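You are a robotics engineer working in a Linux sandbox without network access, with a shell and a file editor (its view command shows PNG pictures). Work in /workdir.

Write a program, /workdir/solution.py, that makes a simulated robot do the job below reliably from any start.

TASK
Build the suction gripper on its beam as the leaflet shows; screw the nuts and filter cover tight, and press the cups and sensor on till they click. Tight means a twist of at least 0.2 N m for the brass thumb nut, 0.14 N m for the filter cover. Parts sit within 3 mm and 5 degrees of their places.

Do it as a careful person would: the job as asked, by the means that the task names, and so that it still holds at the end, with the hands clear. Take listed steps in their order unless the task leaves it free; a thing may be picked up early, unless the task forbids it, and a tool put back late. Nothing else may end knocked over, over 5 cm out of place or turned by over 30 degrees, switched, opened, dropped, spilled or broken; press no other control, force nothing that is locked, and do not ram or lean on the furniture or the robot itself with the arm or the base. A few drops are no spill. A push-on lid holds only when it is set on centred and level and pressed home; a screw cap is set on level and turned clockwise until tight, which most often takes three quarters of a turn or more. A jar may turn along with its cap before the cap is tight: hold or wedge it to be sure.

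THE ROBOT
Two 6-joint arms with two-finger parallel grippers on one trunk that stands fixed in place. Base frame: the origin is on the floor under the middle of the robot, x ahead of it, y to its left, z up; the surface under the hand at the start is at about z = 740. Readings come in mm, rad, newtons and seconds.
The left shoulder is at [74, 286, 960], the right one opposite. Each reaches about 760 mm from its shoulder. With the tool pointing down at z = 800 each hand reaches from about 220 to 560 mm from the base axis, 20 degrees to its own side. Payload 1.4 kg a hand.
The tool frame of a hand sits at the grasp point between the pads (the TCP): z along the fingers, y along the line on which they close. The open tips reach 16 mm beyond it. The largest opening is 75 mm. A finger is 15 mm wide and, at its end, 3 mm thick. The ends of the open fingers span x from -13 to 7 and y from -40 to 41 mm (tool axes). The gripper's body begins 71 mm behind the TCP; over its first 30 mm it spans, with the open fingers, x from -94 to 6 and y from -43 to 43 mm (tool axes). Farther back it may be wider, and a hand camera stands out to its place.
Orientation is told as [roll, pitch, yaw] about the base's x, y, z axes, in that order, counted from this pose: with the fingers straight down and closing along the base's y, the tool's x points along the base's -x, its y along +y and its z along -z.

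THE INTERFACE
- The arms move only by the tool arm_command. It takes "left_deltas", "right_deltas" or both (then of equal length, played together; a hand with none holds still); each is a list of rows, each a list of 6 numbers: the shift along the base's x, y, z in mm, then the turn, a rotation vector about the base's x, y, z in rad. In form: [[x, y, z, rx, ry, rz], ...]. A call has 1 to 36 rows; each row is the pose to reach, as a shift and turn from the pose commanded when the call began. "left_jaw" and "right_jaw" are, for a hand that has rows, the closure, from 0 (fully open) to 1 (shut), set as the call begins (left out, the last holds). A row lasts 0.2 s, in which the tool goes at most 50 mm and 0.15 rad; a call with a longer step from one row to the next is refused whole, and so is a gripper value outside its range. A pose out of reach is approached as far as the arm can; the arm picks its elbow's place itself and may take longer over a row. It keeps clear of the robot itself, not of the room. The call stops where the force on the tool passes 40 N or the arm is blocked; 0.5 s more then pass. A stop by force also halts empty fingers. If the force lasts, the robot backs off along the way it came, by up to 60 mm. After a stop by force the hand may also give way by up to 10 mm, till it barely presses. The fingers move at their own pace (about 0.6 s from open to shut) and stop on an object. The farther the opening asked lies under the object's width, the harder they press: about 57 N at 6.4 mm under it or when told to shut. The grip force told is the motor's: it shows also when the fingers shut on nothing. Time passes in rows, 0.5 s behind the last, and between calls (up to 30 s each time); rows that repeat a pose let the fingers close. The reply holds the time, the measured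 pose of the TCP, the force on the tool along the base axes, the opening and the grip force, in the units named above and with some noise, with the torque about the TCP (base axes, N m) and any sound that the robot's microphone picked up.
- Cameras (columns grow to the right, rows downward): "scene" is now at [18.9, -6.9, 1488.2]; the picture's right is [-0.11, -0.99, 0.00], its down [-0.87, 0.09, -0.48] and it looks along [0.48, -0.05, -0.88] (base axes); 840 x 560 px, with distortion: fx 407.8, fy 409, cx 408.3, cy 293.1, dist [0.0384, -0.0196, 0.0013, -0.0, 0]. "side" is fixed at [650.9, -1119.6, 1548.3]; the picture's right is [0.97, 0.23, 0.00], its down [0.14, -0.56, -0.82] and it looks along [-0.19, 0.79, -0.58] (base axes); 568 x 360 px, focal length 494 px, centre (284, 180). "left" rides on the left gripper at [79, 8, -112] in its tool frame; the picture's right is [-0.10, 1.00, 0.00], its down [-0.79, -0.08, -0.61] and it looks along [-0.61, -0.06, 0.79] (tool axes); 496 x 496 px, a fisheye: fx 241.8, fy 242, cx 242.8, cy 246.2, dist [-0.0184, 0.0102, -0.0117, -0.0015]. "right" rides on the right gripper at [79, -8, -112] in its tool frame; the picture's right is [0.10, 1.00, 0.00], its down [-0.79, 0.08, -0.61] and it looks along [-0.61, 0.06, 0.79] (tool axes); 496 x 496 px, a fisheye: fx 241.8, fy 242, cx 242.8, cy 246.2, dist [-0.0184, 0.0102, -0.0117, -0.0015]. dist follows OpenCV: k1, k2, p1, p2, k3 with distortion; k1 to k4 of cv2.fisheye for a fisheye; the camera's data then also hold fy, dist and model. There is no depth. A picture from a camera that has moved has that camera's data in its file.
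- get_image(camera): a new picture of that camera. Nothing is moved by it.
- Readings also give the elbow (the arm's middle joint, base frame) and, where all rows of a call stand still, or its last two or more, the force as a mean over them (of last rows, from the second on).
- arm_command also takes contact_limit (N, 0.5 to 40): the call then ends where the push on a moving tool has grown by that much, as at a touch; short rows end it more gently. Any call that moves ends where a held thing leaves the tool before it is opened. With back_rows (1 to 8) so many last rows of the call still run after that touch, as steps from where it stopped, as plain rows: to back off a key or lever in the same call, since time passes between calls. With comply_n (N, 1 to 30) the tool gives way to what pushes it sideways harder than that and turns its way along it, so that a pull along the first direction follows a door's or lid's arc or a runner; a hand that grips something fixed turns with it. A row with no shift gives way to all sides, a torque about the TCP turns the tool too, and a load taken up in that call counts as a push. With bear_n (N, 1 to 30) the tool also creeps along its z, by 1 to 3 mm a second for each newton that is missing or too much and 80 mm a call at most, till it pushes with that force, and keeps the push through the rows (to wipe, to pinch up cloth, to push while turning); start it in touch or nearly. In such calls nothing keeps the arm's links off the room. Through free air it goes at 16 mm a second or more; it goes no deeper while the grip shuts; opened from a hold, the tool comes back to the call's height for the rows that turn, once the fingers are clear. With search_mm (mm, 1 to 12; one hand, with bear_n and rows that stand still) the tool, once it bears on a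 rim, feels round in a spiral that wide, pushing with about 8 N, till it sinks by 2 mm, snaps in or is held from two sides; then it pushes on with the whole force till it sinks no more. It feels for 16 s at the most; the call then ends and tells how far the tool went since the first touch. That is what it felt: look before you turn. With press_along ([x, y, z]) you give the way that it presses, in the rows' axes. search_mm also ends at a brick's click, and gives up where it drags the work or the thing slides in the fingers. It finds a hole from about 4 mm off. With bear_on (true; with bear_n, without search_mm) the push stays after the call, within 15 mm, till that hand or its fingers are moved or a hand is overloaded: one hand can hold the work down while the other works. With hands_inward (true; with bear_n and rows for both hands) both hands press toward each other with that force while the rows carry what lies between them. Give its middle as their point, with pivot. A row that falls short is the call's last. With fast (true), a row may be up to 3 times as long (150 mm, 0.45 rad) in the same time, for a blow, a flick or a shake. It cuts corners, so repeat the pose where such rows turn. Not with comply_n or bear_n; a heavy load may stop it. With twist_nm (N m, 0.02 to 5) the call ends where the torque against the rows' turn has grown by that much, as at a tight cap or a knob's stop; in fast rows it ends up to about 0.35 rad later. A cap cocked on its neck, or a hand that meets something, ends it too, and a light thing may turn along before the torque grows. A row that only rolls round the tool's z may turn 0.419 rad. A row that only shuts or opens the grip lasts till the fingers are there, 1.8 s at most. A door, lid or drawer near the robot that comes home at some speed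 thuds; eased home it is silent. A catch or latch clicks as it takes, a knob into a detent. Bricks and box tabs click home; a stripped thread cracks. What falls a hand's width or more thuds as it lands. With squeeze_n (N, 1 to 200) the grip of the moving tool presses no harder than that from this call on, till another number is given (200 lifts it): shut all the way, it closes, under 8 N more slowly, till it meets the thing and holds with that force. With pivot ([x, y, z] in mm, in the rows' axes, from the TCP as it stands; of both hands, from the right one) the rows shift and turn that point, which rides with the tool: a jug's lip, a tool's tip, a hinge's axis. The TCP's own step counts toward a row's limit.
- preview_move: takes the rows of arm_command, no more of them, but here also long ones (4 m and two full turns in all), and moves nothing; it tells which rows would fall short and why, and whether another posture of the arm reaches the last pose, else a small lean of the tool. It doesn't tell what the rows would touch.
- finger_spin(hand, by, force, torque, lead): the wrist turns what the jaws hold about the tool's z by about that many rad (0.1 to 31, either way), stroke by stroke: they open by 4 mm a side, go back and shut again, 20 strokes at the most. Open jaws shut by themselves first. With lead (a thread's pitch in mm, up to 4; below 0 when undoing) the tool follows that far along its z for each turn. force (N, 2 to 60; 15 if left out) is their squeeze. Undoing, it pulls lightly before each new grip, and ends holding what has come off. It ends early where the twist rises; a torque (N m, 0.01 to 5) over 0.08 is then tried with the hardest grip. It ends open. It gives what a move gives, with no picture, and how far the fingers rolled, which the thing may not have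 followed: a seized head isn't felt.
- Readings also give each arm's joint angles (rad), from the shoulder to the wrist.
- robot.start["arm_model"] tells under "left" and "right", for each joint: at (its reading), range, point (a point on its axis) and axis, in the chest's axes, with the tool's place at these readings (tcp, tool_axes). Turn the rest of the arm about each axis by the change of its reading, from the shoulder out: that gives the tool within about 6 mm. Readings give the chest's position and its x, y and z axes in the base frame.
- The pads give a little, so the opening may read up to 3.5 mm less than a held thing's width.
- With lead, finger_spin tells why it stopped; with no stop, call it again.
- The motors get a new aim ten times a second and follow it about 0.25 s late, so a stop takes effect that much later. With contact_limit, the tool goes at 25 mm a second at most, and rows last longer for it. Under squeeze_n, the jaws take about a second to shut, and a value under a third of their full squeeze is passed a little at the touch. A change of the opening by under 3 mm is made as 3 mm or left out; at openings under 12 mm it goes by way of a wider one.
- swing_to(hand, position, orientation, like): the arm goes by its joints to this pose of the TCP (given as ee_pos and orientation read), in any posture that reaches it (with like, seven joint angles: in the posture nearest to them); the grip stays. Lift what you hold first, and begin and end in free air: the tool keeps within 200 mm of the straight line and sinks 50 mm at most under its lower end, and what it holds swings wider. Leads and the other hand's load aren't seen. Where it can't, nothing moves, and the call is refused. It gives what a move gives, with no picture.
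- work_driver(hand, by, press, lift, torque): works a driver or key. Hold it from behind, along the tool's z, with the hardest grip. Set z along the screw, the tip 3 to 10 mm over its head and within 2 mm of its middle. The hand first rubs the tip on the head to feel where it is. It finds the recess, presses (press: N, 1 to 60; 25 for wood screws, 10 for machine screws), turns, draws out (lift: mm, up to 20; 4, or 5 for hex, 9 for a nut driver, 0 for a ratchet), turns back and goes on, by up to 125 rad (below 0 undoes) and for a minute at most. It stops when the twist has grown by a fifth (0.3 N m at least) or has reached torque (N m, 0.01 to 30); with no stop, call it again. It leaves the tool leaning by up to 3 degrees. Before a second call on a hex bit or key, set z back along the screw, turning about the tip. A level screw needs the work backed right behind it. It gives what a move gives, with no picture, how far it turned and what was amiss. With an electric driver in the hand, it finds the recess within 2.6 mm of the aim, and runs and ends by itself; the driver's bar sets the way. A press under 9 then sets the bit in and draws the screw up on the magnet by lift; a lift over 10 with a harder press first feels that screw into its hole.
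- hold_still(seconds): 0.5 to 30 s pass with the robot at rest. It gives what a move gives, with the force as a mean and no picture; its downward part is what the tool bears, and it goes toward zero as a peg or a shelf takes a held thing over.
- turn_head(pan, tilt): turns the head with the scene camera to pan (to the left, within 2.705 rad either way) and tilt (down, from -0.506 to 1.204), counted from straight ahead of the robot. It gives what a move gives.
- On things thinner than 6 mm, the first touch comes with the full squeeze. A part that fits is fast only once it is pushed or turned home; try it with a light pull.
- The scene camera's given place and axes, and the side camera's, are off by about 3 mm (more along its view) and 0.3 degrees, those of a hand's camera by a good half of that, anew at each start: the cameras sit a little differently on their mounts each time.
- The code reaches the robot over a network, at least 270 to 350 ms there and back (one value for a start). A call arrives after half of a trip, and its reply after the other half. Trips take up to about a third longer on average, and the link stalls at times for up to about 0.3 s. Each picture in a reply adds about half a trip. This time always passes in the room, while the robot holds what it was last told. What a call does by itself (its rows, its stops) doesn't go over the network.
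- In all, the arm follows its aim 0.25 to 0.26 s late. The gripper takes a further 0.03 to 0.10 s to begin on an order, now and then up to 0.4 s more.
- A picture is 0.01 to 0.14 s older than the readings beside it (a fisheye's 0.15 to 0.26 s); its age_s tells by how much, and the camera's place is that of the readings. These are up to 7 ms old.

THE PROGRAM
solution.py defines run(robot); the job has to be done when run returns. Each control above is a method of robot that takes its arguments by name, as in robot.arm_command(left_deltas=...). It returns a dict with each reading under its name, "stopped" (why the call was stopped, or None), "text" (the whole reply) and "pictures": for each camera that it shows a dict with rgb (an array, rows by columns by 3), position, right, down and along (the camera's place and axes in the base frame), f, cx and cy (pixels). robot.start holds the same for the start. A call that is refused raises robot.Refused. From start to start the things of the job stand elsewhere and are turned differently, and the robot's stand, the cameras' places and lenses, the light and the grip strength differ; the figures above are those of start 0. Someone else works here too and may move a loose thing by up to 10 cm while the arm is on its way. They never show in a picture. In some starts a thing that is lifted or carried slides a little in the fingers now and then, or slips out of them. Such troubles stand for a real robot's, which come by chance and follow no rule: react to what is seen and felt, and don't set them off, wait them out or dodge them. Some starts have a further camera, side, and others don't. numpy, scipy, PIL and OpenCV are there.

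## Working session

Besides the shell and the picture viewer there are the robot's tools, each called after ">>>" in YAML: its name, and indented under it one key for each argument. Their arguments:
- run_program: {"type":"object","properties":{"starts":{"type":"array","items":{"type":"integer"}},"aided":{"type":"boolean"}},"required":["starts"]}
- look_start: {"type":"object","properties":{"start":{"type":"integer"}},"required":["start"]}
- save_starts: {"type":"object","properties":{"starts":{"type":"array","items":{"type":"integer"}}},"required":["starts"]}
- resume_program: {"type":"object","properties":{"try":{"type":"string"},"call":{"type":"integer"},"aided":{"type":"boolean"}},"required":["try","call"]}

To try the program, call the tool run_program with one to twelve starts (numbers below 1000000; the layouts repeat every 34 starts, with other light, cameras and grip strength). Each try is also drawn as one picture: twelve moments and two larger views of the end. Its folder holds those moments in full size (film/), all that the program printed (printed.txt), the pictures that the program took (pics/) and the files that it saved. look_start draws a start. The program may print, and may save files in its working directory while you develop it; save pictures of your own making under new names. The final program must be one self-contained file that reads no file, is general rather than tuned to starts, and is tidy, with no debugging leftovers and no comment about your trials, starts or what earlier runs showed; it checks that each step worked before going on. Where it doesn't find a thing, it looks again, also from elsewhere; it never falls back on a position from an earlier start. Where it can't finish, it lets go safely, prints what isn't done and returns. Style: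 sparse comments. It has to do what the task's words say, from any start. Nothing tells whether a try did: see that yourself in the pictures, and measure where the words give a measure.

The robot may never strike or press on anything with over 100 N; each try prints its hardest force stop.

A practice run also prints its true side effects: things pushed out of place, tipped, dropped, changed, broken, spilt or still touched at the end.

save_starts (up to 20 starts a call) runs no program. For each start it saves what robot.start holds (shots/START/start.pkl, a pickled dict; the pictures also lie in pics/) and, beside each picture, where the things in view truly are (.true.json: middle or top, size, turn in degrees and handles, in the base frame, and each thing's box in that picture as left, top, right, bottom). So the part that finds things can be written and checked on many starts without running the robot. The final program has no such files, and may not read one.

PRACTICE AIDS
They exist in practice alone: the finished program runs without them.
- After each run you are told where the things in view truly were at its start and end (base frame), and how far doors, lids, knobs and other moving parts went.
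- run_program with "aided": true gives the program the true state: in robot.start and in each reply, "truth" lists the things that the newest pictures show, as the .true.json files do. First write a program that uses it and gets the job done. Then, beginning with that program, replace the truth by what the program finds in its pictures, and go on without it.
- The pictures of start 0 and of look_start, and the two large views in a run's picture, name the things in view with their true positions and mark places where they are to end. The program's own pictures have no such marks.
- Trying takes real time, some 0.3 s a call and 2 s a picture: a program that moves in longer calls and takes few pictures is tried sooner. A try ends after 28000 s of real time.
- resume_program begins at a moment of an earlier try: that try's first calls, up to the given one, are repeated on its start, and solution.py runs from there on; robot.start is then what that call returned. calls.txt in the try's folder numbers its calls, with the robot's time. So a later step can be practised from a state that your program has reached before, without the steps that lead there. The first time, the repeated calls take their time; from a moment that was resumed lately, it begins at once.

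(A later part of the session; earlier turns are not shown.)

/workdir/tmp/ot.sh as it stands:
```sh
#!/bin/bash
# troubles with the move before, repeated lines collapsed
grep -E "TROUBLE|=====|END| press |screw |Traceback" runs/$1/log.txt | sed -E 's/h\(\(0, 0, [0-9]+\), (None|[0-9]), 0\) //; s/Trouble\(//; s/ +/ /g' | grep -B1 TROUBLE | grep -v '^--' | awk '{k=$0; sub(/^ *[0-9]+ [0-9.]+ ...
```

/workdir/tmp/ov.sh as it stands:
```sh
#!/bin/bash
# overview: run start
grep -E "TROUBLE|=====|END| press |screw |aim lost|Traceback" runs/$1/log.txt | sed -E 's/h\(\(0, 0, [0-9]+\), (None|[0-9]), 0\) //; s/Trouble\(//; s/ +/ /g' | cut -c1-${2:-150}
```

>>> run_program:
  starts: [41,42,43,46,48,50,55,59,62,63,65,66]
  aided: true

```text
start 41: the program ran to its end; ended at 3845 s after 1907 calls; force stops 0; side effects: none; picture: runs/050_start41/film.png
truly, at the start (base frame, mm): blue cross arm middle [322.0, 29.0, 763.0], turned 153.0 degrees; blue cross arm middle [408.0, 59.0, 763.0], turned 0.0 degrees; blue cross arm middle [338.0, 189.0, 763.0], turned 20.0 degrees; blue cross arm middle [437.0, 247.0, 763.0], turned 2.0 degrees; white filter element middle [647.0, -257.0, 751.0], turned 155.0 degrees; brass thumb nut middle [646.0, 339.0, 747.0], turned -172.0 degrees; red suction cup middle [622.0, -18.0, 751.0], turned -74.0 degrees; red suction cup middle [456.0, -10.0, 751.0], turned 155.0 degrees; brass thumb nut middle [346.0, 303.0, 747.0], turned -73.0 degrees; red suction cup middle [301.0, -98.0, 751.0], turned 40.0 degrees; red suction cup middle [499.0, -104.0, 751.0], turned -175.0 degrees; brass thumb nut middle [287.0, 340.0, 747.0], turned 55.0 degrees; red suction cup middle [371.0, -286.0, 751.0], turned 32.0 degrees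; red suction cup middle [612.0, -205.0, 751.0], turned 88.0 degrees; brass thumb nut middle [350.0, 353.0, 747.0], turned 66.0 degrees; red suction cup middle [459.0, 88.0, 751.0], turned 88.0 degrees
truly, at the end (base frame, mm): blue cross arm middle [543.0, -69.0, 798.0], turned 89.0 degrees; blue cross arm middle [543.0, -161.0, 798.0], turned -89.0 degrees; blue cross arm middle [542.0, 117.0, 798.0], turned 90.0 degrees; blue cross arm middle [543.0, 24.0, 798.0], turned 89.0 degrees; white filter element middle [543.0, -220.0, 806.0], turned 163.0 degrees; brass thumb nut middle [543.0, -68.0, 803.0], turned 101.0 degrees; red suction cup middle [599.0, -69.0, 825.0], turned -108.0 degrees; red suction cup middle [598.0, 117.0, 825.0], turned -176.0 degrees; brass thumb nut middle [543.0, 116.0, 803.0], turned -126.0 degrees; red suction cup middle [486.0, 116.0, 825.0], turned 86.0 degrees; red suction cup middle [487.0, 25.0, 825.0], turned 111.0 degrees; brass thumb nut middle [543.0, -161.0, 803.0], turned -87.0 degrees; red suction cup middle [487.0, -161.0, 825.0], turned 51.0 degrees; red suction cup middle [599.0, -160.0, 825.0], turned 88.0 degrees; brass thumb nut middle [543.0, 24.0, 803.0], turned -14.0 degrees; red suction cup middle [599.0, 23.0, 825.0], turned 44.0 degrees
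Stopped: time
Not done: sensor

start 42: the program ran to its end; ended at 4447 s after 1936 calls; force stops 0; side effects: none; picture: runs/050_start42/film.png
truly, at the start (base frame, mm): blue cross arm middle [477.0, 212.0, 763.0], turned -168.0 degrees; blue cross arm middle [675.0, 134.0, 763.0], turned -16.0 degrees; blue cross arm middle [412.0, 277.0, 763.0], turned 4.0 degrees; blue cross arm middle [660.0, 434.0, 763.0], turned -83.0 degrees; white filter element middle [401.0, -232.0, 751.0], turned -78.0 degrees; brass thumb nut middle [482.0, 384.0, 747.0], turned 25.0 degrees; red suction cup middle [429.0, 84.0, 751.0], turned 134.0 degrees; red suction cup middle [514.0, -197.0, 751.0], turned -18.0 degrees; brass thumb nut middle [480.0, 40.0, 747.0], turned -156.0 degrees; red suction cup middle [541.0, 160.0, 751.0], turned 168.0 degrees; red suction cup middle [547.0, -371.0, 751.0], turned -98.0 degrees; brass thumb nut middle [378.0, 387.0, 747.0], turned 99.0 degrees; red suction cup middle [391.0, 154.0, 751.0], turned -52.0 degrees; red suction cup middle [439.0, -318.0, 751.0], turned -37.0 degrees; brass thumb nut middle [696.0, 383.0, 747.0], turned -102.0 degrees; red suction cup middle [494.0, -28.0, 751.0], turned 21.0 degrees
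truly, at the end (base frame, mm): blue cross arm middle [594.0, 166.0, 798.0], turned -89.0 degrees; blue cross arm middle [592.0, -112.0, 798.0], turned -90.0 degrees; blue cross arm middle [593.0, 73.0, 798.0], turned 90.0 degrees; blue cross arm middle [593.0, -20.0, 798.0], turned -89.0 degrees; white filter element middle [592.0, -171.0, 806.0], turned -78.0 degrees; brass thumb nut middle [593.0, 73.0, 804.0], turned -150.0 degrees; red suction cup middle [650.0, 167.0, 825.0], turned 150.0 degrees; red suction cup middle [537.0, -21.0, 825.0], turned -5.0 degrees; brass thumb nut middle [593.0, -112.0, 803.0], turned 158.0 degrees; red suction cup middle [537.0, 73.0, 825.0], turned 159.0 degrees; red suction cup middle [649.0, -18.0, 825.0], turned -50.0 degrees; brass thumb nut middle [594.0, 166.0, 803.0], turned 30.0 degrees; red suction cup middle [538.0, 164.0, 825.0], turned -48.0 degrees; red suction cup middle [536.0, -112.0, 825.0], turned -12.0 degrees; brass thumb nut middle [593.0, -19.0, 803.0], turned -165.0 degrees; red suction cup middle [649.0, 73.0, 825.0], turned 41.0 degrees
Stopped: time
Not done: sensor

start 43: the program ran to its end; ended at 2678 s after 1174 calls; force stops 0; side effects: none; picture: runs/050_start43/film.png
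truly, at the start (base frame, mm): blue cross arm middle [359.0, 40.0, 763.0], turned 4.0 degrees; blue cross arm middle [404.0, 61.0, 763.0], turned -2.0 degrees; blue cross arm middle [310.0, 273.0, 763.0], turned -4.0 degrees; blue cross arm middle [381.0, 284.0, 763.0], turned 3.0 degrees; white filter element middle [623.0, -300.0, 751.0], turned -59.0 degrees; brass thumb nut middle [651.0, 264.0, 755.0], turned 34.0 degrees; red suction cup middle [284.0, 1.0, 751.0], turned 33.0 degrees; red suction cup middle [600.0, -176.0, 751.0], turned -2.0 degrees; brass thumb nut middle [466.0, 25.0, 747.0], turned -132.0 degrees; red suction cup middle [478.0, 128.0, 751.0], turned -77.0 degrees; red suction cup middle [433.0, -133.0, 759.0], turned 170.0 degrees; brass thumb nut middle [496.0, 378.0, 747.0], turned -93.0 degrees; red suction cup middle [480.0, -223.0, 751.0], turned -70.0 degrees; red suction cup middle [301.0, -58.0, 751.0], turned -14.0 degrees; brass thumb nut middle [462.0, 193.0, 747.0], turned -59.0 degrees; red suction cup middle [389.0, -405.0, 751.0], turned 158.0 degrees
truly, at the end (base frame, mm): blue cross arm middle [543.0, -69.0, 798.0], turned -89.0 degrees; blue cross arm middle [543.0, -161.0, 798.0], turned -89.0 degrees; blue cross arm middle [543.0, 24.0, 798.0], turned -88.0 degrees; blue cross arm middle [543.0, 116.0, 798.0], turned 92.0 degrees; white filter element middle [543.0, -221.0, 806.0], turned -49.0 degrees; brass thumb nut middle [543.0, -69.0, 803.0], turned -40.0 degrees; red suction cup middle [487.0, 114.0, 825.0], turned 61.0 degrees; red suction cup middle [487.0, -70.0, 825.0], turned 18.0 degrees; brass thumb nut middle [543.0, -161.0, 803.0], turned 176.0 degrees; red suction cup middle [599.0, 25.0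, 825.0], turned -89.0 degrees; red suction cup middle [599.0, 117.0, 825.0], turned -163.0 degrees; brass thumb nut middle [543.0, 23.0, 803.0], turned -172.0 degrees; red suction cup middle [599.0, -69.0, 825.0], turned -49.0 degrees; red suction cup middle [487.0, 22.0, 825.0], turned 5.0 degrees; brass thumb nut middle [543.0, 116.0, 803.0], turned -100.0 degrees; red suction cup middle [487.0, -162.0, 825.0], turned -166.0 degrees
The suction gripper is built.

start 46: the program ran to its end; ended at 2659 s after 1168 calls; force stops 0; side effects: none; picture: runs/050_start46/film.png
truly, at the start (base frame, mm): blue cross arm middle [530.0, 146.0, 763.0], turned -3.0 degrees; blue cross arm middle [330.0, 96.0, 763.0], turned -30.0 degrees; blue cross arm middle [236.0, 281.0, 763.0], turned -7.0 degrees; blue cross arm middle [361.0, 424.0, 763.0], turned 82.0 degrees; white filter element middle [522.0, -42.0, 751.0], turned -41.0 degrees; brass thumb nut middle [255.0, 141.0, 747.0], turned -111.0 degrees; red suction cup middle [505.0, 43.0, 751.0], turned 149.0 degrees; red suction cup middle [371.0, -198.0, 751.0], turned -11.0 degrees; brass thumb nut middle [558.0, 340.0, 747.0], turned -80.0 degrees; red suction cup middle [360.0, -50.0, 751.0], turned 172.0 degrees; red suction cup middle [226.0, 71.0, 751.0], turned 127.0 degrees; brass thumb nut middle [293.0, 272.0, 747.0], turned 98.0 degrees; red suction cup middle [467.0, -343.0, 751.0], turned -130.0 degrees; red suction cup middle [314.0, -329.0, 751.0], turned 74.0 degrees; brass thumb nut middle [345.0, 217.0, 747.0], turned -46.0 degrees; red suction cup middle [375.0, -361.0, 751.0], turned -174.0 degrees
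truly, at the end (base frame, mm): blue cross arm middle [443.0, -19.0, 798.0], turned 91.0 degrees; blue cross arm middle [444.0, -112.0, 798.0], turned -89.0 degrees; blue cross arm middle [443.0, 74.0, 798.0], turned 91.0 degrees; blue cross arm middle [442.0, 166.0, 798.0], turned 91.0 degrees; white filter element middle [443.0, -171.0, 806.0], turned -125.0 degrees; brass thumb nut middle [443.0, -19.0, 803.0], turned -117.0 degrees; red suction cup middle [499.0, 74.0, 825.0], turned 150.0 degrees; red suction cup middle [388.0, -112.0, 825.0], turned -1.0 degrees; brass thumb nut middle [443.0, -111.0, 803.0], turned -167.0 degrees; red suction cup middle [498.0, 167.0, 825.0], turned -79.0 degrees; red suction cup middle [386.0, 165.0, 825.0], turned -168.0 degrees; brass thumb nut middle [443.0, 166.0, 803.0], turned 101.0 degrees; red suction cup middle [500.0, -111.0, 825.0], turned -102.0 degrees; red suction cup middle [387.0, -20.0, 825.0], turned 146.0 degrees; brass thumb nut middle [443.0, 73.0, 803.0], turned -100.0 degrees; red suction cup middle [387.0, 73.0, 825.0], turned -109.0 degrees
The suction gripper is built.

start 48: the program ran to its end; ended at 4045 s after 2015 calls; force stops 1, the hardest at 40 N; side effects: none; picture: runs/050_start48/film.png
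truly, at the start (base frame, mm): blue cross arm middle [351.0, 60.0, 763.0], turned 9.0 degrees; blue cross arm middle [455.0, 89.0, 763.0], turned 147.0 degrees; blue cross arm middle [337.0, 283.0, 763.0], turned -7.0 degrees; blue cross arm middle [435.0, 246.0, 763.0], turned 14.0 degrees; white filter element middle [332.0, -290.0, 751.0], turned -160.0 degrees; brass thumb nut middle [627.0, 253.0, 747.0], turned -144.0 degrees; red suction cup middle [431.0, -381.0, 751.0], turned 153.0 degrees; red suction cup middle [311.0, -160.0, 751.0], turned 50.0 degrees; brass thumb nut middle [472.0, 392.0, 747.0], turned 79.0 degrees; red suction cup middle [522.0, -424.0, 751.0], turned -169.0 degrees; red suction cup middle [402.0, -13.0, 751.0], turned -175.0 degrees; brass thumb nut middle [452.0, -28.0, 747.0], turned -7.0 degrees; red suction cup middle [655.0, -280.0, 751.0], turned 104.0 degrees; red suction cup middle [624.0, -66.0, 751.0], turned 170.0 degrees; brass thumb nut middle [592.0, 370.0, 747.0], turned 148.0 degrees; red suction cup middle [469.0, -104.0, 751.0], turned -159.0 degrees
truly, at the end (base frame, mm): blue cross arm middle [543.0, -70.0, 798.0], turned -89.0 degrees; blue cross arm middle [543.0, -162.0, 798.0], turned 91.0 degrees; blue cross arm middle [543.0, 116.0, 798.0], turned -92.0 degrees; blue cross arm middle [543.0, 23.0, 798.0], turned 92.0 degrees; white filter element middle [543.0, -221.0, 806.0], turned -152.0 degrees; brass thumb nut middle [543.0, 23.0, 803.0], turned 176.0 degrees; red suction cup middle [487.0, 22.0, 825.0], turned -152.0 degrees; red suction cup middle [487.0, -163.0, 825.0], turned 54.0 degrees; brass thumb nut middle [543.0, -69.0, 803.0], turned -58.0 degrees; red suction cup middle [599.0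, -160.0, 825.0], turned -135.0 degrees; red suction cup middle [599.0, 114.0, 825.0], turned -158.0 degrees; brass thumb nut middle [543.0, -162.0, 803.0], turned -57.0 degrees; red suction cup middle [487.0, 118.0, 825.0], turned 172.0 degrees; red suction cup middle [487.0, -70.0, 825.0], turned 173.0 degrees; brass thumb nut middle [543.0, 116.0, 803.0], turned 99.0 degrees; red suction cup middle [599.0, -69.0, 825.0], turned -172.0 degrees
The suction gripper is built.

start 50: the program ran to its end; ended at 4272 s after 1889 calls; force stops 0; side effects: none; picture: runs/050_start50/film.png
truly, at the start (base frame, mm): blue cross arm middle [451.0, 118.0, 763.0], turned 9.0 degrees; blue cross arm middle [506.0, 122.0, 763.0], turned -1.0 degrees; blue cross arm middle [450.0, 281.0, 763.0], turned -6.0 degrees; blue cross arm middle [529.0, 322.0, 763.0], turned -3.0 degrees; white filter element middle [555.0, -337.0, 751.0], turned 19.0 degrees; brass thumb nut middle [580.0, 213.0, 747.0], turned -173.0 degrees; red suction cup middle [783.0, -127.0, 751.0], turned -153.0 degrees; red suction cup middle [394.0, 272.0, 751.0], turned 87.0 degrees; brass thumb nut middle [591.0, -41.0, 747.0], turned 69.0 degrees; red suction cup middle [536.0, -8.0, 759.0], turned -118.0 degrees; red suction cup middle [442.0, -367.0, 751.0], turned 103.0 degrees; brass thumb nut middle [573.0, 324.0, 751.0], turned 112.0 degrees; red suction cup middle [409.0, -233.0, 751.0], turned -42.0 degrees; red suction cup middle [401.0, 12.0, 751.0], turned -114.0 degrees; brass thumb nut middle [715.0, 367.0, 747.0], turned 17.0 degrees; red suction cup middle [782.0, -178.0, 751.0], turned 152.0 degrees
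truly, at the end (base frame, mm): blue cross arm middle [643.0, -112.0, 798.0], turned -90.0 degrees; blue cross arm middle [643.0, -20.0, 798.0], turned -90.0 degrees; blue cross arm middle [643.0, 166.0, 798.0], turned -92.0 degrees; blue cross arm middle [643.0, 73.0, 798.0], turned -89.0 degrees; white filter element middle [555.0, -337.0, 751.0], turned 19.0 degrees; brass thumb nut middle [643.0, 165.0, 803.0], turned 163.0 degrees; red suction cup middle [783.0, -127.0, 751.0], turned -153.0 degrees; red suction cup middle [587.0, 167.0, 825.0], turned 83.0 degrees; brass thumb nut middle [643.0, -112.0, 803.0], turned 36.0 degrees; red suction cup middle [699.0, 164.0, 825.0], turned -100.0 degrees; red suction cup middle [587.0, -20.0, 825.0], turned 136.0 degrees; brass thumb nut middle [643.0, -19.0, 803.0], turned 34.0 degrees; red suction cup middle [587.0, -112.0, 825.0], turned -25.0 degrees; red suction cup middle [699.0, 75.0, 825.0], turned -90.0 degrees; brass thumb nut middle [643.0, 73.0, 803.0], turned -57.0 degrees; red suction cup middle [514.0, 174.0, 751.0], turned 165.0 degrees
Stopped: time
Not done: cup, cup, filter, cover, sensor

start 55: the program ran to its end; ended at 4177 s after 1917 calls; force stops 0; side effects: none; picture: runs/050_start55/film.png
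truly, at the start (base frame, mm): blue cross arm middle [347.0, 179.0, 763.0], turned -177.0 degrees; blue cross arm middle [487.0, 25.0, 763.0], turned -1.0 degrees; blue cross arm middle [512.0, 383.0, 763.0], turned 96.0 degrees; blue cross arm middle [398.0, 236.0, 763.0], turned 7.0 degrees; white filter element middle [459.0, -210.0, 751.0], turned -111.0 degrees; brass thumb nut middle [648.0, 208.0, 747.0], turned -120.0 degrees; red suction cup middle [403.0, -230.0, 759.0], turned -82.0 degrees; red suction cup middle [482.0, -257.0, 751.0], turned -105.0 degrees; brass thumb nut middle [453.0, 233.0, 747.0], turned 167.0 degrees; red suction cup middle [457.0, -129.0, 751.0], turned -60.0 degrees; red suction cup middle [644.0, -202.0, 751.0], turned 116.0 degrees; brass thumb nut middle [637.0, 26.0, 747.0], turned -71.0 degrees; red suction cup middle [444.0, 30.0, 751.0], turned -41.0 degrees; red suction cup middle [498.0, 151.0, 751.0], turned 110.0 degrees; brass thumb nut middle [345.0, 293.0, 747.0], turned 2.0 degrees; red suction cup middle [382.0, -13.0, 751.0], turned -33.0 degrees
truly, at the end (base frame, mm): blue cross arm middle [543.0, -69.0, 798.0], turned 90.0 degrees; blue cross arm middle [543.0, -162.0, 798.0], turned -91.0 degrees; blue cross arm middle [543.0, 24.0, 798.0], turned 91.0 degrees; blue cross arm middle [543.0, 116.0, 798.0], turned 92.0 degrees; white filter element middle [459.0, -210.0, 751.0], turned -111.0 degrees; brass thumb nut middle [543.0, -69.0, 803.0], turned 103.0 degrees; red suction cup middle [487.0, -161.0, 825.0], turned -28.0 degrees; red suction cup middle [599.0, -163.0, 825.0], turned -83.0 degrees; brass thumb nut middle [543.0, 23.0, 803.0], turned 109.0 degrees; red suction cup middle [584.0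, 101.0, 750.0], turned -68.0 degrees; red suction cup middle [599.0, -70.0, 825.0], turned 100.0 degrees; brass thumb nut middle [543.0, -161.0, 803.0], turned -174.0 degrees; red suction cup middle [599.0, 24.0, 825.0], turned -30.0 degrees; red suction cup middle [599.0, 118.0, 825.0], turned 179.0 degrees; brass thumb nut middle [543.0, 116.0, 803.0], turned -43.0 degrees; red suction cup middle [487.0, 114.0, 825.0], turned -13.0 degrees
Stopped: time
Not done: cup, cup, filter, cover, sensor

start 59: the program ran to its end; ended at 3452 s after 1628 calls; force stops 0; side effects: none; picture: runs/050_start59/film.png
truly, at the start (base frame, mm): blue cross arm middle [372.0, 31.0, 763.0], turned 127.0 degrees; blue cross arm middle [386.0, 219.0, 763.0], turned -5.0 degrees; blue cross arm middle [327.0, 265.0, 763.0], turned 2.0 degrees; blue cross arm middle [478.0, 141.0, 763.0], turned 168.0 degrees; white filter element middle [469.0, -224.0, 751.0], turned 78.0 degrees; brass thumb nut middle [313.0, 138.0, 747.0], turned 76.0 degrees; red suction cup middle [472.0, -123.0, 751.0], turned 118.0 degrees; red suction cup middle [602.0, -170.0, 751.0], turned -96.0 degrees; brass thumb nut middle [440.0, 279.0, 747.0], turned -97.0 degrees; red suction cup middle [412.0, -446.0, 751.0], turned 171.0 degrees; red suction cup middle [450.0, -62.0, 751.0], turned 32.0 degrees; brass thumb nut middle [476.0, -8.0, 747.0], turned -77.0 degrees; red suction cup middle [313.0, -123.0, 751.0], turned 115.0 degrees; red suction cup middle [644.0, -342.0, 751.0], turned -169.0 degrees; brass thumb nut middle [632.0, 345.0, 747.0], turned -87.0 degrees; red suction cup middle [629.0, -238.0, 751.0], turned -43.0 degrees
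truly, at the end (base frame, mm): blue cross arm middle [543.0, -160.0, 798.0], turned 91.0 degrees; blue cross arm middle [543.0, 24.0, 798.0], turned 92.0 degrees; blue cross arm middle [542.0, 117.0, 798.0], turned 90.0 degrees; blue cross arm middle [543.0, -69.0, 798.0], turned 90.0 degrees; white filter element middle [543.0, -220.0, 806.0], turned 71.0 degrees; brass thumb nut middle [543.0, 116.0, 803.0], turned 56.0 degrees; red suction cup middle [599.0, 26.0, 825.0], turned 176.0 degrees; red suction cup middle [487.0, -161.0, 825.0], turned -84.0 degrees; brass thumb nut middle [543.0, -68.0, 803.0], turned -177.0 degrees; red suction cup middle [487.0, -69.0, 825.0], turned -140.0 degrees; red suction cup middle [598.0, 117.0, 825.0], turned 36.0 degrees; brass thumb nut middle [543.0, -161.0, 803.0], turned -168.0 degrees; red suction cup middle [486.0, 117.0, 825.0], turned 98.0 degrees; red suction cup middle [487.0, 23.0, 825.0], turned -143.0 degrees; brass thumb nut middle [543.0, 24.0, 803.0], turned -158.0 degrees; red suction cup middle [599.0, -69.0, 825.0], turned -14.0 degrees
The suction gripper is built.

start 62: the program ran to its end; ended at 3480 s after 1523 calls; force stops 3, the hardest at 40 N; side effects: none; picture: runs/050_start62/film.png
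truly, at the start (base frame, mm): blue cross arm middle [381.0, 36.0, 763.0], turned -162.0 degrees; blue cross arm middle [454.0, 32.0, 763.0], turned 4.0 degrees; blue cross arm middle [408.0, 265.0, 763.0], turned 31.0 degrees; blue cross arm middle [429.0, 370.0, 763.0], turned -87.0 degrees; white filter element middle [535.0, -187.0, 751.0], turned 176.0 degrees; brass thumb nut middle [642.0, 376.0, 747.0], turned -174.0 degrees; red suction cup middle [442.0, -280.0, 751.0], turned -60.0 degrees; red suction cup middle [657.0, -182.0, 751.0], turned -156.0 degrees; brass thumb nut middle [668.0, 29.0, 747.0], turned -63.0 degrees; red suction cup middle [527.0, 62.0, 751.0], turned -50.0 degrees; red suction cup middle [493.0, -398.0, 751.0], turned 17.0 degrees; brass thumb nut middle [709.0, 304.0, 747.0], turned -176.0 degrees; red suction cup middle [343.0, -177.0, 751.0], turned 15.0 degrees; red suction cup middle [402.0, 150.0, 751.0], turned 45.0 degrees; brass thumb nut middle [495.0, 217.0, 747.0], turned 90.0 degrees; red suction cup middle [390.0, -334.0, 751.0], turned 20.0 degrees
truly, at the end (base frame, mm): blue cross arm middle [593.0, -69.0, 798.0], turned 91.0 degrees; blue cross arm middle [593.0, -161.0, 798.0], turned -90.0 degrees; blue cross arm middle [593.0, 24.0, 798.0], turned 92.0 degrees; blue cross arm middle [593.0, 117.0, 798.0], turned -88.0 degrees; white filter element middle [593.0, -220.0, 806.0], turned 93.0 degrees; brass thumb nut middle [593.0, 116.0, 803.0], turned 138.0 degrees; red suction cup middle [649.0, -161.0, 825.0], turned -49.0 degrees; red suction cup middle [537.0, 23.0, 825.0], turned -103.0 degrees; brass thumb nut middle [593.0, 24.0, 803.0], turned -96.0 degrees; red suction cup middle [649.0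, 118.0, 825.0], turned -43.0 degrees; red suction cup middle [649.0, -67.0, 825.0], turned 61.0 degrees; brass thumb nut middle [593.0, -68.0, 803.0], turned 107.0 degrees; red suction cup middle [537.0, -70.0, 825.0], turned 17.0 degrees; red suction cup middle [537.0, 115.0, 825.0], turned 54.0 degrees; brass thumb nut middle [593.0, -161.0, 803.0], turned 29.0 degrees; red suction cup middle [537.0, -161.0, 825.0], turned 52.0 degrees
The suction gripper is built.

start 63: the program ran to its end; ended at 3355 s after 1546 calls; force stops 0; side effects: none; picture: runs/050_start63/film.png
truly, at the start (base frame, mm): blue cross arm middle [292.0, 60.0, 763.0], turned -166.0 degrees; blue cross arm middle [349.0, 92.0, 763.0], turned 1.0 degrees; blue cross arm middle [296.0, 254.0, 763.0], turned 3.0 degrees; blue cross arm middle [379.0, 261.0, 763.0], turned 164.0 degrees; white filter element middle [245.0, -101.0, 751.0], turned -63.0 degrees; brass thumb nut middle [371.0, 373.0, 747.0], turned 160.0 degrees; red suction cup middle [552.0, -185.0, 751.0], turned 150.0 degrees; red suction cup middle [417.0, 102.0, 751.0], turned 117.0 degrees; brass thumb nut middle [433.0, 154.0, 747.0], turned 8.0 degrees; red suction cup middle [406.0, -335.0, 751.0], turned 17.0 degrees; red suction cup middle [421.0, 58.0, 751.0], turned -82.0 degrees; brass thumb nut middle [556.0, 359.0, 747.0], turned 2.0 degrees; red suction cup middle [445.0, -159.0, 751.0], turned -79.0 degrees; red suction cup middle [563.0, -92.0, 751.0], turned -110.0 degrees; brass thumb nut middle [496.0, 387.0, 747.0], turned -147.0 degrees; red suction cup middle [371.0, -431.0, 751.0], turned -162.0 degrees
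truly, at the end (base frame, mm): blue cross arm middle [493.0, -69.0, 798.0], turned 92.0 degrees; blue cross arm middle [492.0, -161.0, 798.0], turned -90.0 degrees; blue cross arm middle [493.0, 24.0, 798.0], turned 92.0 degrees; blue cross arm middle [493.0, 116.0, 798.0], turned 92.0 degrees; white filter element middle [492.0, -221.0, 806.0], turned -126.0 degrees; brass thumb nut middle [493.0, 116.0, 803.0], turned 94.0 degrees; red suction cup middle [437.0, -71.0, 825.0], turned 172.0 degrees; red suction cup middle [436.0, -161.0, 825.0], turned 96.0 degrees; brass thumb nut middle [493.0, -69.0, 803.0], turned 5.0 degrees; red suction cup middle [437.0, 114.0, 825.0], turned 85.0 degrees; red suction cup middle [549.0, 26.0, 825.0], turned -75.0 degrees; brass thumb nut middle [493.0, 24.0, 803.0], turned -70.0 degrees; red suction cup middle [548.0, -161.0, 825.0], turned -78.0 degrees; red suction cup middle [549.0, 118.0, 825.0], turned -76.0 degrees; brass thumb nut middle [493.0, -161.0, 803.0], turned 119.0 degrees; red suction cup middle [437.0, 22.0, 825.0], turned -106.0 degrees
The suction gripper is built.

start 65: the program ran to its end; ended at 3288 s after 1562 calls; force stops 1, the hardest at 40 N; side effects: none; picture: runs/050_start65/film.png
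truly, at the start (base frame, mm): blue cross arm middle [293.0, 56.0, 763.0], turned 6.0 degrees; blue cross arm middle [369.0, 46.0, 763.0], turned -9.0 degrees; blue cross arm middle [395.0, 329.0, 763.0], turned -180.0 degrees; blue cross arm middle [317.0, 244.0, 763.0], turned 179.0 degrees; white filter element middle [318.0, -349.0, 751.0], turned -176.0 degrees; brass thumb nut middle [599.0, 235.0, 747.0], turned 94.0 degrees; red suction cup middle [421.0, -122.0, 751.0], turned -106.0 degrees; red suction cup middle [438.0, -59.0, 751.0], turned -81.0 degrees; brass thumb nut middle [564.0, 133.0, 747.0], turned 86.0 degrees; red suction cup middle [550.0, -264.0, 751.0], turned 46.0 degrees; red suction cup middle [398.0, -75.0, 751.0], turned 170.0 degrees; brass thumb nut middle [467.0, 328.0, 755.0], turned -33.0 degrees; red suction cup middle [251.0, 169.0, 751.0], turned -145.0 degrees; red suction cup middle [714.0, -251.0, 751.0], turned 110.0 degrees; brass thumb nut middle [404.0, 215.0, 747.0], turned -99.0 degrees; red suction cup middle [261.0, -332.0, 751.0], turned -137.0 degrees
truly, at the end (base frame, mm): blue cross arm middle [493.0, -162.0, 798.0], turned -89.0 degrees; blue cross arm middle [493.0, -70.0, 798.0], turned -89.0 degrees; blue cross arm middle [493.0, 116.0, 798.0], turned 90.0 degrees; blue cross arm middle [493.0, 23.0, 798.0], turned -89.0 degrees; white filter element middle [492.0, -221.0, 806.0], turned 160.0 degrees; brass thumb nut middle [493.0, 23.0, 803.0], turned 34.0 degrees; red suction cup middle [549.0, 116.0, 825.0], turned -38.0 degrees; red suction cup middle [549.0, -161.0, 825.0], turned -94.0 degrees; brass thumb nut middle [492.0, -162.0, 803.0], turned 0.0 degrees; red suction cup middle [437.0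, 22.0, 825.0], turned 75.0 degrees; red suction cup middle [549.0, -68.0, 825.0], turned 166.0 degrees; brass thumb nut middle [494.0, 116.0, 803.0], turned -136.0 degrees; red suction cup middle [549.0, 24.0, 825.0], turned -83.0 degrees; red suction cup middle [437.0, -162.0, 825.0], turned 111.0 degrees; brass thumb nut middle [493.0, -69.0, 803.0], turned -155.0 degrees; red suction cup middle [437.0, -71.0, 825.0], turned -42.0 degrees
The suction gripper is built.

start 66: the program ran to its end; ended at 5778 s after 2417 calls; force stops 0; side effects: none; picture: runs/050_start66/film.png
truly, at the start (base frame, mm): blue cross arm middle [433.0, 163.0, 763.0], turned -86.0 degrees; blue cross arm middle [678.0, -122.0, 763.0], turned -9.0 degrees; blue cross arm middle [373.0, 319.0, 763.0], turned -25.0 degrees; blue cross arm middle [470.0, 347.0, 763.0], turned 2.0 degrees; white filter element middle [400.0, -289.0, 751.0], turned -22.0 degrees; brass thumb nut middle [709.0, 416.0, 747.0], turned -153.0 degrees; red suction cup middle [519.0, -59.0, 751.0], turned 127.0 degrees; red suction cup middle [509.0, -253.0, 751.0], turned -155.0 degrees; brass thumb nut middle [608.0, 322.0, 755.0], turned -8.0 degrees; red suction cup middle [414.0, -48.0, 759.0], turned -134.0 degrees; red suction cup middle [429.0, -340.0, 751.0], turned 132.0 degrees; brass thumb nut middle [444.0, 68.0, 747.0], turned 139.0 degrees; red suction cup middle [432.0, -211.0, 751.0], turned -81.0 degrees; red suction cup middle [521.0, 109.0, 751.0], turned -123.0 degrees; brass thumb nut middle [659.0, 182.0, 747.0], turned -5.0 degrees; red suction cup middle [684.0, 100.0, 751.0], turned 180.0 degrees
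truly, at the end (base frame, mm): blue cross arm middle [593.0, -111.0, 798.0], turned -90.0 degrees; blue cross arm middle [633.0, -354.0, 775.0], turned -90.0 degrees; blue cross arm middle [592.0, 74.0, 798.0], turned -90.0 degrees; blue cross arm middle [592.0, 166.0, 798.0], turned -90.0 degrees; white filter element middle [400.0, -289.0, 751.0], turned -22.0 degrees; brass thumb nut middle [709.0, 416.0, 747.0], turned -153.0 degrees; red suction cup middle [519.0, -59.0, 751.0], turned 127.0 degrees; red suction cup middle [509.0, -253.0, 751.0], turned -155.0 degrees; brass thumb nut middle [608.0, 322.0, 755.0], turned -8.0 degrees; red suction cup middle [414.0, -48.0, 759.0], turned -134.0 degrees; red suction cup middle [429.0, -340.0, 751.0], turned 132.0 degrees; brass thumb nut middle [444.0, 68.0, 747.0], turned 139.0 degrees; red suction cup middle [432.0, -211.0, 751.0], turned -81.0 degrees; red suction cup middle [521.0, 109.0, 751.0], turned -123.0 degrees; brass thumb nut middle [418.0, 224.0, 747.0], turned -17.0 degrees; red suction cup middle [478.0, 307.0, 751.0], turned -173.0 degrees
Stopped: time
Not done: cross arm, nut, nut, nut, nut, cup, cup, cup, cup, cup, cup, cup, cup, filter, cover, sensor
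```

```bash
cd /workdir; for s in 41 42 55 66; do echo "== $s"; bash tmp/ot.sh 050_start$s 150 | head -60; done
```

```text
== 41
 136 284.7 ===== 1.1 cross arm at [327. 34.] tilt 0 right o38 pick(63,30) -> SEAT [547. -64.] (-0,30)
 149 311.6 TROUBLE Moved('the cross arm is not in the fingers') 
 860 2028.5 ===== 1.9 cup at [ 468. -411.] tilt 0 right o39 pick(-15,40) -> SEAT [604. -64.] (22,40)
1086 2336.1 TROUBLE 'the cup does not find its pin') 
1141 2438.1 ===== 5.3 cup at [305. -94.] tilt 0 left o39 pick(-60,55) -> SEAT [604. -65.] (-38,55)
1206 2530.6 TROUBLE Moved('the cup has turned in the fingers') 
1274 2629.5 press cup left [-37.5 55. ]
1290 2665.8 TROUBLE 'the left hand is held down') 
1292 2669.5 press cup left [-37.5 55. ]
1321 2726.3 TROUBLE 'the cup did not click') 
1342 2775.9 ===== 0.1 cup at [388. 97.] tilt 0 left o39 pick(-30,20) -> SEAT [491. 121.] (-22,20)
1461 2937.4 TROUBLE Moved('the cup has turned in the fingers') 
1513 3021.7 ===== 0.1 cup at [ 517. -402.] tilt 0 right o39 pick(-15,20) -> SEAT [491. -64.] (30,20)
1562 3096.3 TROUBLE Moved('the cup is not in the fingers') 
1628 3247.1 press cup right [30. 30.]
1649 3298.3 TROUBLE 'the cup did not click') 
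1761 3515.8 ===== 0.6 filter at [ 651. -253.] tilt 0 right o32 pick(7,30) -> SEAT [ 547. -216.] (7,30)
1764 3523.8 TROUBLE Moved('the filter is not where it was') 
== 42
 946 2275.5 ===== 5.6 cup at [ 548. -368.] tilt 0 right o39 pick(-7,55) -> SEAT [649. -14.] (38,55)
 952 2290.4 TROUBLE Moved('a part nearby has been moved') 
1005 2386.5 press cup right [22.5 55. ]
1034 2446.9 TROUBLE 'the cup did not click') 
1375 3100.8 ===== 16.0 sensor at [ 699. -211.] tilt 90 right o46 pick(23,45) -> [428. 135.] (60,45)
1378 3108.8 TROUBLE Moved('the sensor is not where it was') 
1559 3558.7 ===== SHOVE 0.4 sensor at [ 787. -208. 749.] tilt 90 right axis [ 0.79 0.21 -0.57] y [-0.57 0.58 -0.58] tip [ 765. -231. 754.] stroke [11.
1656 3788.9 TROUBLE 'no sensor was found') 
1857 4255.9 ===== SHOVE 1.2 sensor at [ 790. -205. 749.] tilt 90 right axis [ 0.82 0. -0.57] y [0.57 0. 0.82] tip [ 779. -232. 754.] stroke [ 6. 14. 0
1935 4441.1 TROUBLE 'no sensor was found') 
== 55
 132 275.9 ===== 1.8 cross arm at [510. 382.] tilt 0 left o38 pick(6,35) -> SEAT [541. 22.] (0,35)
 143 298.0 TROUBLE Moved('the cross arm is not in the fingers') 
 571 1403.4 ===== 2.4 nut at [643. 206.] tilt 0 left o42 pick(-7,40) -> SEAT [542. -71.] (-38,40)
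 582 1424.0 TROUBLE Moved('the nut is not in the fingers') 
 590 1441.7 ===== 2.4 nut at [640. 170.] tilt 0 left o42 pick(-15,40) -> SEAT [542. -71.] (-38,40)
 700 1635.0 TROUBLE 'the nut does not find its pin') 
 715 1659.9 ===== 0.3 nut at [339. 19.] tilt 0 right o42 pick(52,25) -> SEAT [542. -71.] (22,25)
 761 1742.9 TROUBLE 'the nut does not sit on its seat') 
1066 2384.6 ===== 4.3 cup at [ 723. -244.] tilt 0 right o39 pick(15,50) -> SEAT [598. 22.] (30,50)
1095 2434.0 TROUBLE Moved('the cup is not in the fingers') 
1211 2654.8 press cup left [-22.5 35. ]
1236 2708.9 TROUBLE 'the cup did not click') 
1238 2713.4 press cup left [-22.5 35. ]
1264 2769.7 TROUBLE 'the cup does not sit on its seat') 
1476 3152.5 press cup right [15. 30.]
1492 3179.3 TROUBLE Moved('the cup is not where it was') 
1646 3525.5 ===== SHOVE -0.6 cup at [582. 108. 749.] tilt 83 left axis [-0. -0.57 -0.82] y [-1. 0. 0.] tip [582. 129. 746.] stroke [ 0. -15. 0.]
1701 3653.7 TROUBLE Moved('the cup is not where it was') 
== 66
 173 363.7 ===== RAKE sensor [ 799. -242.] 12.0 cross arm at [ 620. -360.] tilt 0 right h((0, 56, 22), 0, 0) o38 pick(-0,55) -> [ 709. -249.] (4,55)
 202 429.6 TROUBLE Moved('the sensor is not where it was') 
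 205 434.9 ===== unload 5.9 cross arm at [ 803. -240.] tilt 3 right h((0, 56, 22), 0, 0) o36 pick(5,50) -> [ 568. -360.] (0,50)
 217 455.7 TROUBLE Moved('the cross arm is not where it was') 
 413 880.6 ===== 3.1 cross arm at [379. 316.] tilt 0 left o38 pick(65,40) -> SEAT [600. 69.] (-0,40)
 524 1133.6 TROUBLE 'no cross arm was found') 
```

```bash
cd /workdir; bash tmp/ov.sh 050_start66 190 | head -70; awk '$1>=173 && $1<=260' runs/050_start66/log.txt | grep -v " look " | cut -c1-200
```

```text
 37 94.8 ===== 4.7 nut at [665. 178.] tilt 0 left o42 pick(0,35) -> [422. 220.] (-15,35)
 54 134.8 ===== 13.3 cross arm at [ 683. -127.] tilt 0 right h((0, 56.15, 35), None, 0) o28 pick(15,40) -> [ 480. -390.] (-60,40)
 74 178.0 ===== 3.6 cover at [ 518. -133.] tilt 0 right o46 pick(22,20) -> [ 505. -320.] (0,20)
 92 212.6 ===== RAKE sensor [ 780. -245.] 8.2 cross arm at [ 532. -386.] tilt 0 right h((0, 56, 22), 0, 0) o38 pick(1,50) -> [ 690. -240.] (-3,50)
 154 326.5 ===== unload 5.5 cross arm at [ 682. -238.] tilt 3 right h((0, 56, 22), 0, 0) o36 pick(-4,45) -> [ 568. -360.] (0,45)
 173 363.7 ===== RAKE sensor [ 799. -242.] 12.0 cross arm at [ 620. -360.] tilt 0 right h((0, 56, 22), 0, 0) o38 pick(-0,55) -> [ 709. -249.] (4,55)
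 202 429.6 TROUBLE Moved('the sensor is not where it was') 
 205 434.9 ===== unload 5.9 cross arm at [ 803. -240.] tilt 3 right h((0, 56, 22), 0, 0) o36 pick(5,50) -> [ 568. -360.] (0,50)
 217 455.7 TROUBLE Moved('the cross arm is not where it was') 
 309 678.8 ===== 2.3 cross arm at [477. 344.] tilt 0 left o38 pick(92,30) -> SEAT [600. 162.] (-0,30)
 341 741.6 ===== 2.9 cross arm at [440. 159.] tilt 0 right o38 pick(3,40) -> SEAT [ 599. -116.] (-0,40)
 391 833.6 ===== 5.7 cup at [690. 96.] tilt 0 left o39 pick(-7,45) -> [485. 302.] (0,45)
 413 880.6 ===== 3.1 cross arm at [379. 316.] tilt 0 left o38 pick(65,40) -> SEAT [600. 69.] (-0,40)
 524 1133.6 TROUBLE 'no cross arm was found') 
 610 1345.5 TROUBLE 'no cross arm was found') 
 696 1559.2 TROUBLE 'no cross arm was found') 
 782 1773.2 TROUBLE 'no cross arm was found') 
 868 1985.0 TROUBLE 'no cross arm was found') 
 954 2194.6 TROUBLE 'no cross arm was found') 
1040 2404.6 TROUBLE 'no cross arm was found') 
1126 2615.9 TROUBLE 'no cross arm was found') 
1212 2829.2 TROUBLE 'no cross arm was found') 
1298 3040.9 TROUBLE 'no cross arm was found') 
1384 3253.4 TROUBLE 'no cross arm was found') 
1470 3467.0 TROUBLE 'no cross arm was found') 
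1556 3678.5 TROUBLE 'no cross arm was found') 
1642 3889.7 TROUBLE 'no cross arm was found') 
1728 4100.1 TROUBLE 'no cross arm was found') 
1814 4310.1 TROUBLE 'no cross arm was found') 
1900 4519.8 TROUBLE 'no cross arm was found') 
1986 4728.2 TROUBLE 'no cross arm was found') 
2072 4934.9 TROUBLE 'no cross arm was found') 
2158 5143.6 TROUBLE 'no cross arm was found') 
2244 5351.8 TROUBLE 'no cross arm was found') 
2330 5560.4 TROUBLE 'no cross arm was found') 
2416 5770.1 TROUBLE 'no cross arm was found') 
2416 5770.1 END by time
2416 5770.1 STOP Traceback (most recent call last):
 if time.time()-T0>85*60: note('END by time');raise 'time')
 173  363.7   search 0.11 266 0.8 272 [ 3.78  2.02  1.94  0.05 -0.53  0.1 ]
 173  363.7   blob ['nut', 'sensor'] 0 [ 781.99 -235.74] 0.87 0.2 ('nut', array([ 784.7, -238.7,  754.2]), 88)
 173  363.7 ===== RAKE sensor [ 799. -242.]  12.0 cross arm at [ 620. -360.] tilt 0 right h((0, 56, 22), 0, 0) o38 pick(-0,55) -> [ 709. -249.] (4,55)
 176  376.7   refit cross arm 0.78 165 [ 1.72  0.42  0.4  -0.   -0.    0.06] [ 619.97 -360.18  763.26]
 178  380.5   refit cross arm 0.74 46 [-0.14  0.34 -0.2  -0.   -0.   -0.25] [ 621.69 -359.77  763.67]
 181  386.3 at grasp [ 0.05  0.16  0.62 -0.32  0.16 -0.34]
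 182  388.4 closed 21.1 52.1 [([616.0, -354.0, 764.0], 0, -90.0, [740.0, 787.0])]
 185  393.8   held cross arm 0.69 35 [ 0.24 -0.09  0.45  0.11 -0.46  0.2 ] 21.1 range 0.0 -0.0
 185  393.8   refit sensor 0.55 97 [10.88 -4.11  2.2  -0.53  0.74  5.73] [ 798.98 -242.42  752.59]
 187  397.5   held cross arm 0.68 35 [ 0.02 -0.    0.04  0.01 -0.1   0.  ] 21.1 range 0.0 -0.0
 187  397.5   refit sensor 0.52 98 [ 1.42  5.1  -0.66  0.23  0.16  0.11] [ 809.86 -246.53  754.8 ]
 194  411.4 rake 1 [1.61 2.75 2.05] [ 2.5 -0.2 -0.7] []
 197  420.9 raked [ 706.3  -248.6   749.77] [ 709.3  -248.36  754.14] []
 199  423.4   held cross arm 0.8 35 [ 0.01  0.04  0.2   0.02 -0.15  0.01] 21.1 range 0.0 -0.0
 199  423.4   refit sensor 0.05 98 [ 0.2   0.45  0.02  0.01 -0.1  -0.51] [ 709.3  -248.36  754.14]
 199  423.4    absent? sensor [ 709.3  -248.36  754.14] 0.05 98.35 0.36
 202  429.6   held cross arm 0.75 35 [ 0.01  0.02 -0.05 -0.01  0.    0.  ] 21.1 range 0.0 -0.0
 202  429.6   refit sensor 0.06 72 [-0.54  1.95 -0.06 -0.02 -0.02 -2.23] [ 811.28 -241.43  754.14]
 202  429.6    absent? sensor [ 811.28 -241.43  754.14] 0.06 72.2 0.05
 202  429.6 TROUBLE Moved('the sensor is not where it was') 
 205  434.9   held cross arm 0.7 35 [ 0.02  0.02 -0.1  -0.    0.09  0.  ] 21.1 range 0.0 -0.0
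 205  434.9 ===== unload   5.9 cross arm at [ 803. -240.] tilt 3 right h((0, 56, 22), 0, 0) o36 pick(5,50) -> [ 568. -360.] (0,50)
 208  441.2   held cross arm 0.56 35 [ 0.03  0.03  0.2  -0.04 -0.01 -0.  ] 21.1 range 0.0 -0.0
 213  450.1 put 754.32 [-0.6  0.   1.1]
 217  455.7   refit cross arm 0.09 134 [ 0.03 -0.79  0.02 -0.   -0.   -0.08] [ 630.1  -361.6   763.35]
 217  455.7    absent? cross arm [ 630.1  -361.6   763.35] 0.09 134.59 0.56
 217  455.7 TROUBLE Moved('the cross arm is not where it was') 
 219  460.5 checkpoint cpu 34
 225  473.8   blob ['cross arm'] 0 [ 632.5 -370. ] 0.89 0.1 ('cross arm', array([ 667.8, -361.4,  763.3]), 0)
 225  473.8   blob ['nut', 'sensor'] 0 [ 596.58 -360.04] 0.57 0.19 ('sensor', array([ 595.9, -361.7,  749. ]), 90)
 254  538.1   blob ['cross arm'] 0 [ 642.5 -367.5] 0.89 0.18 ('cross arm', array([ 666.8, -360.1,  763.4]), 0)
 254  538.1   blob ['nut', 'sensor'] 0 [ 599.02 -349.89] 0.89 0.16 ('sensor', array([ 602.3, -353.8,  756.9]), 90)
```

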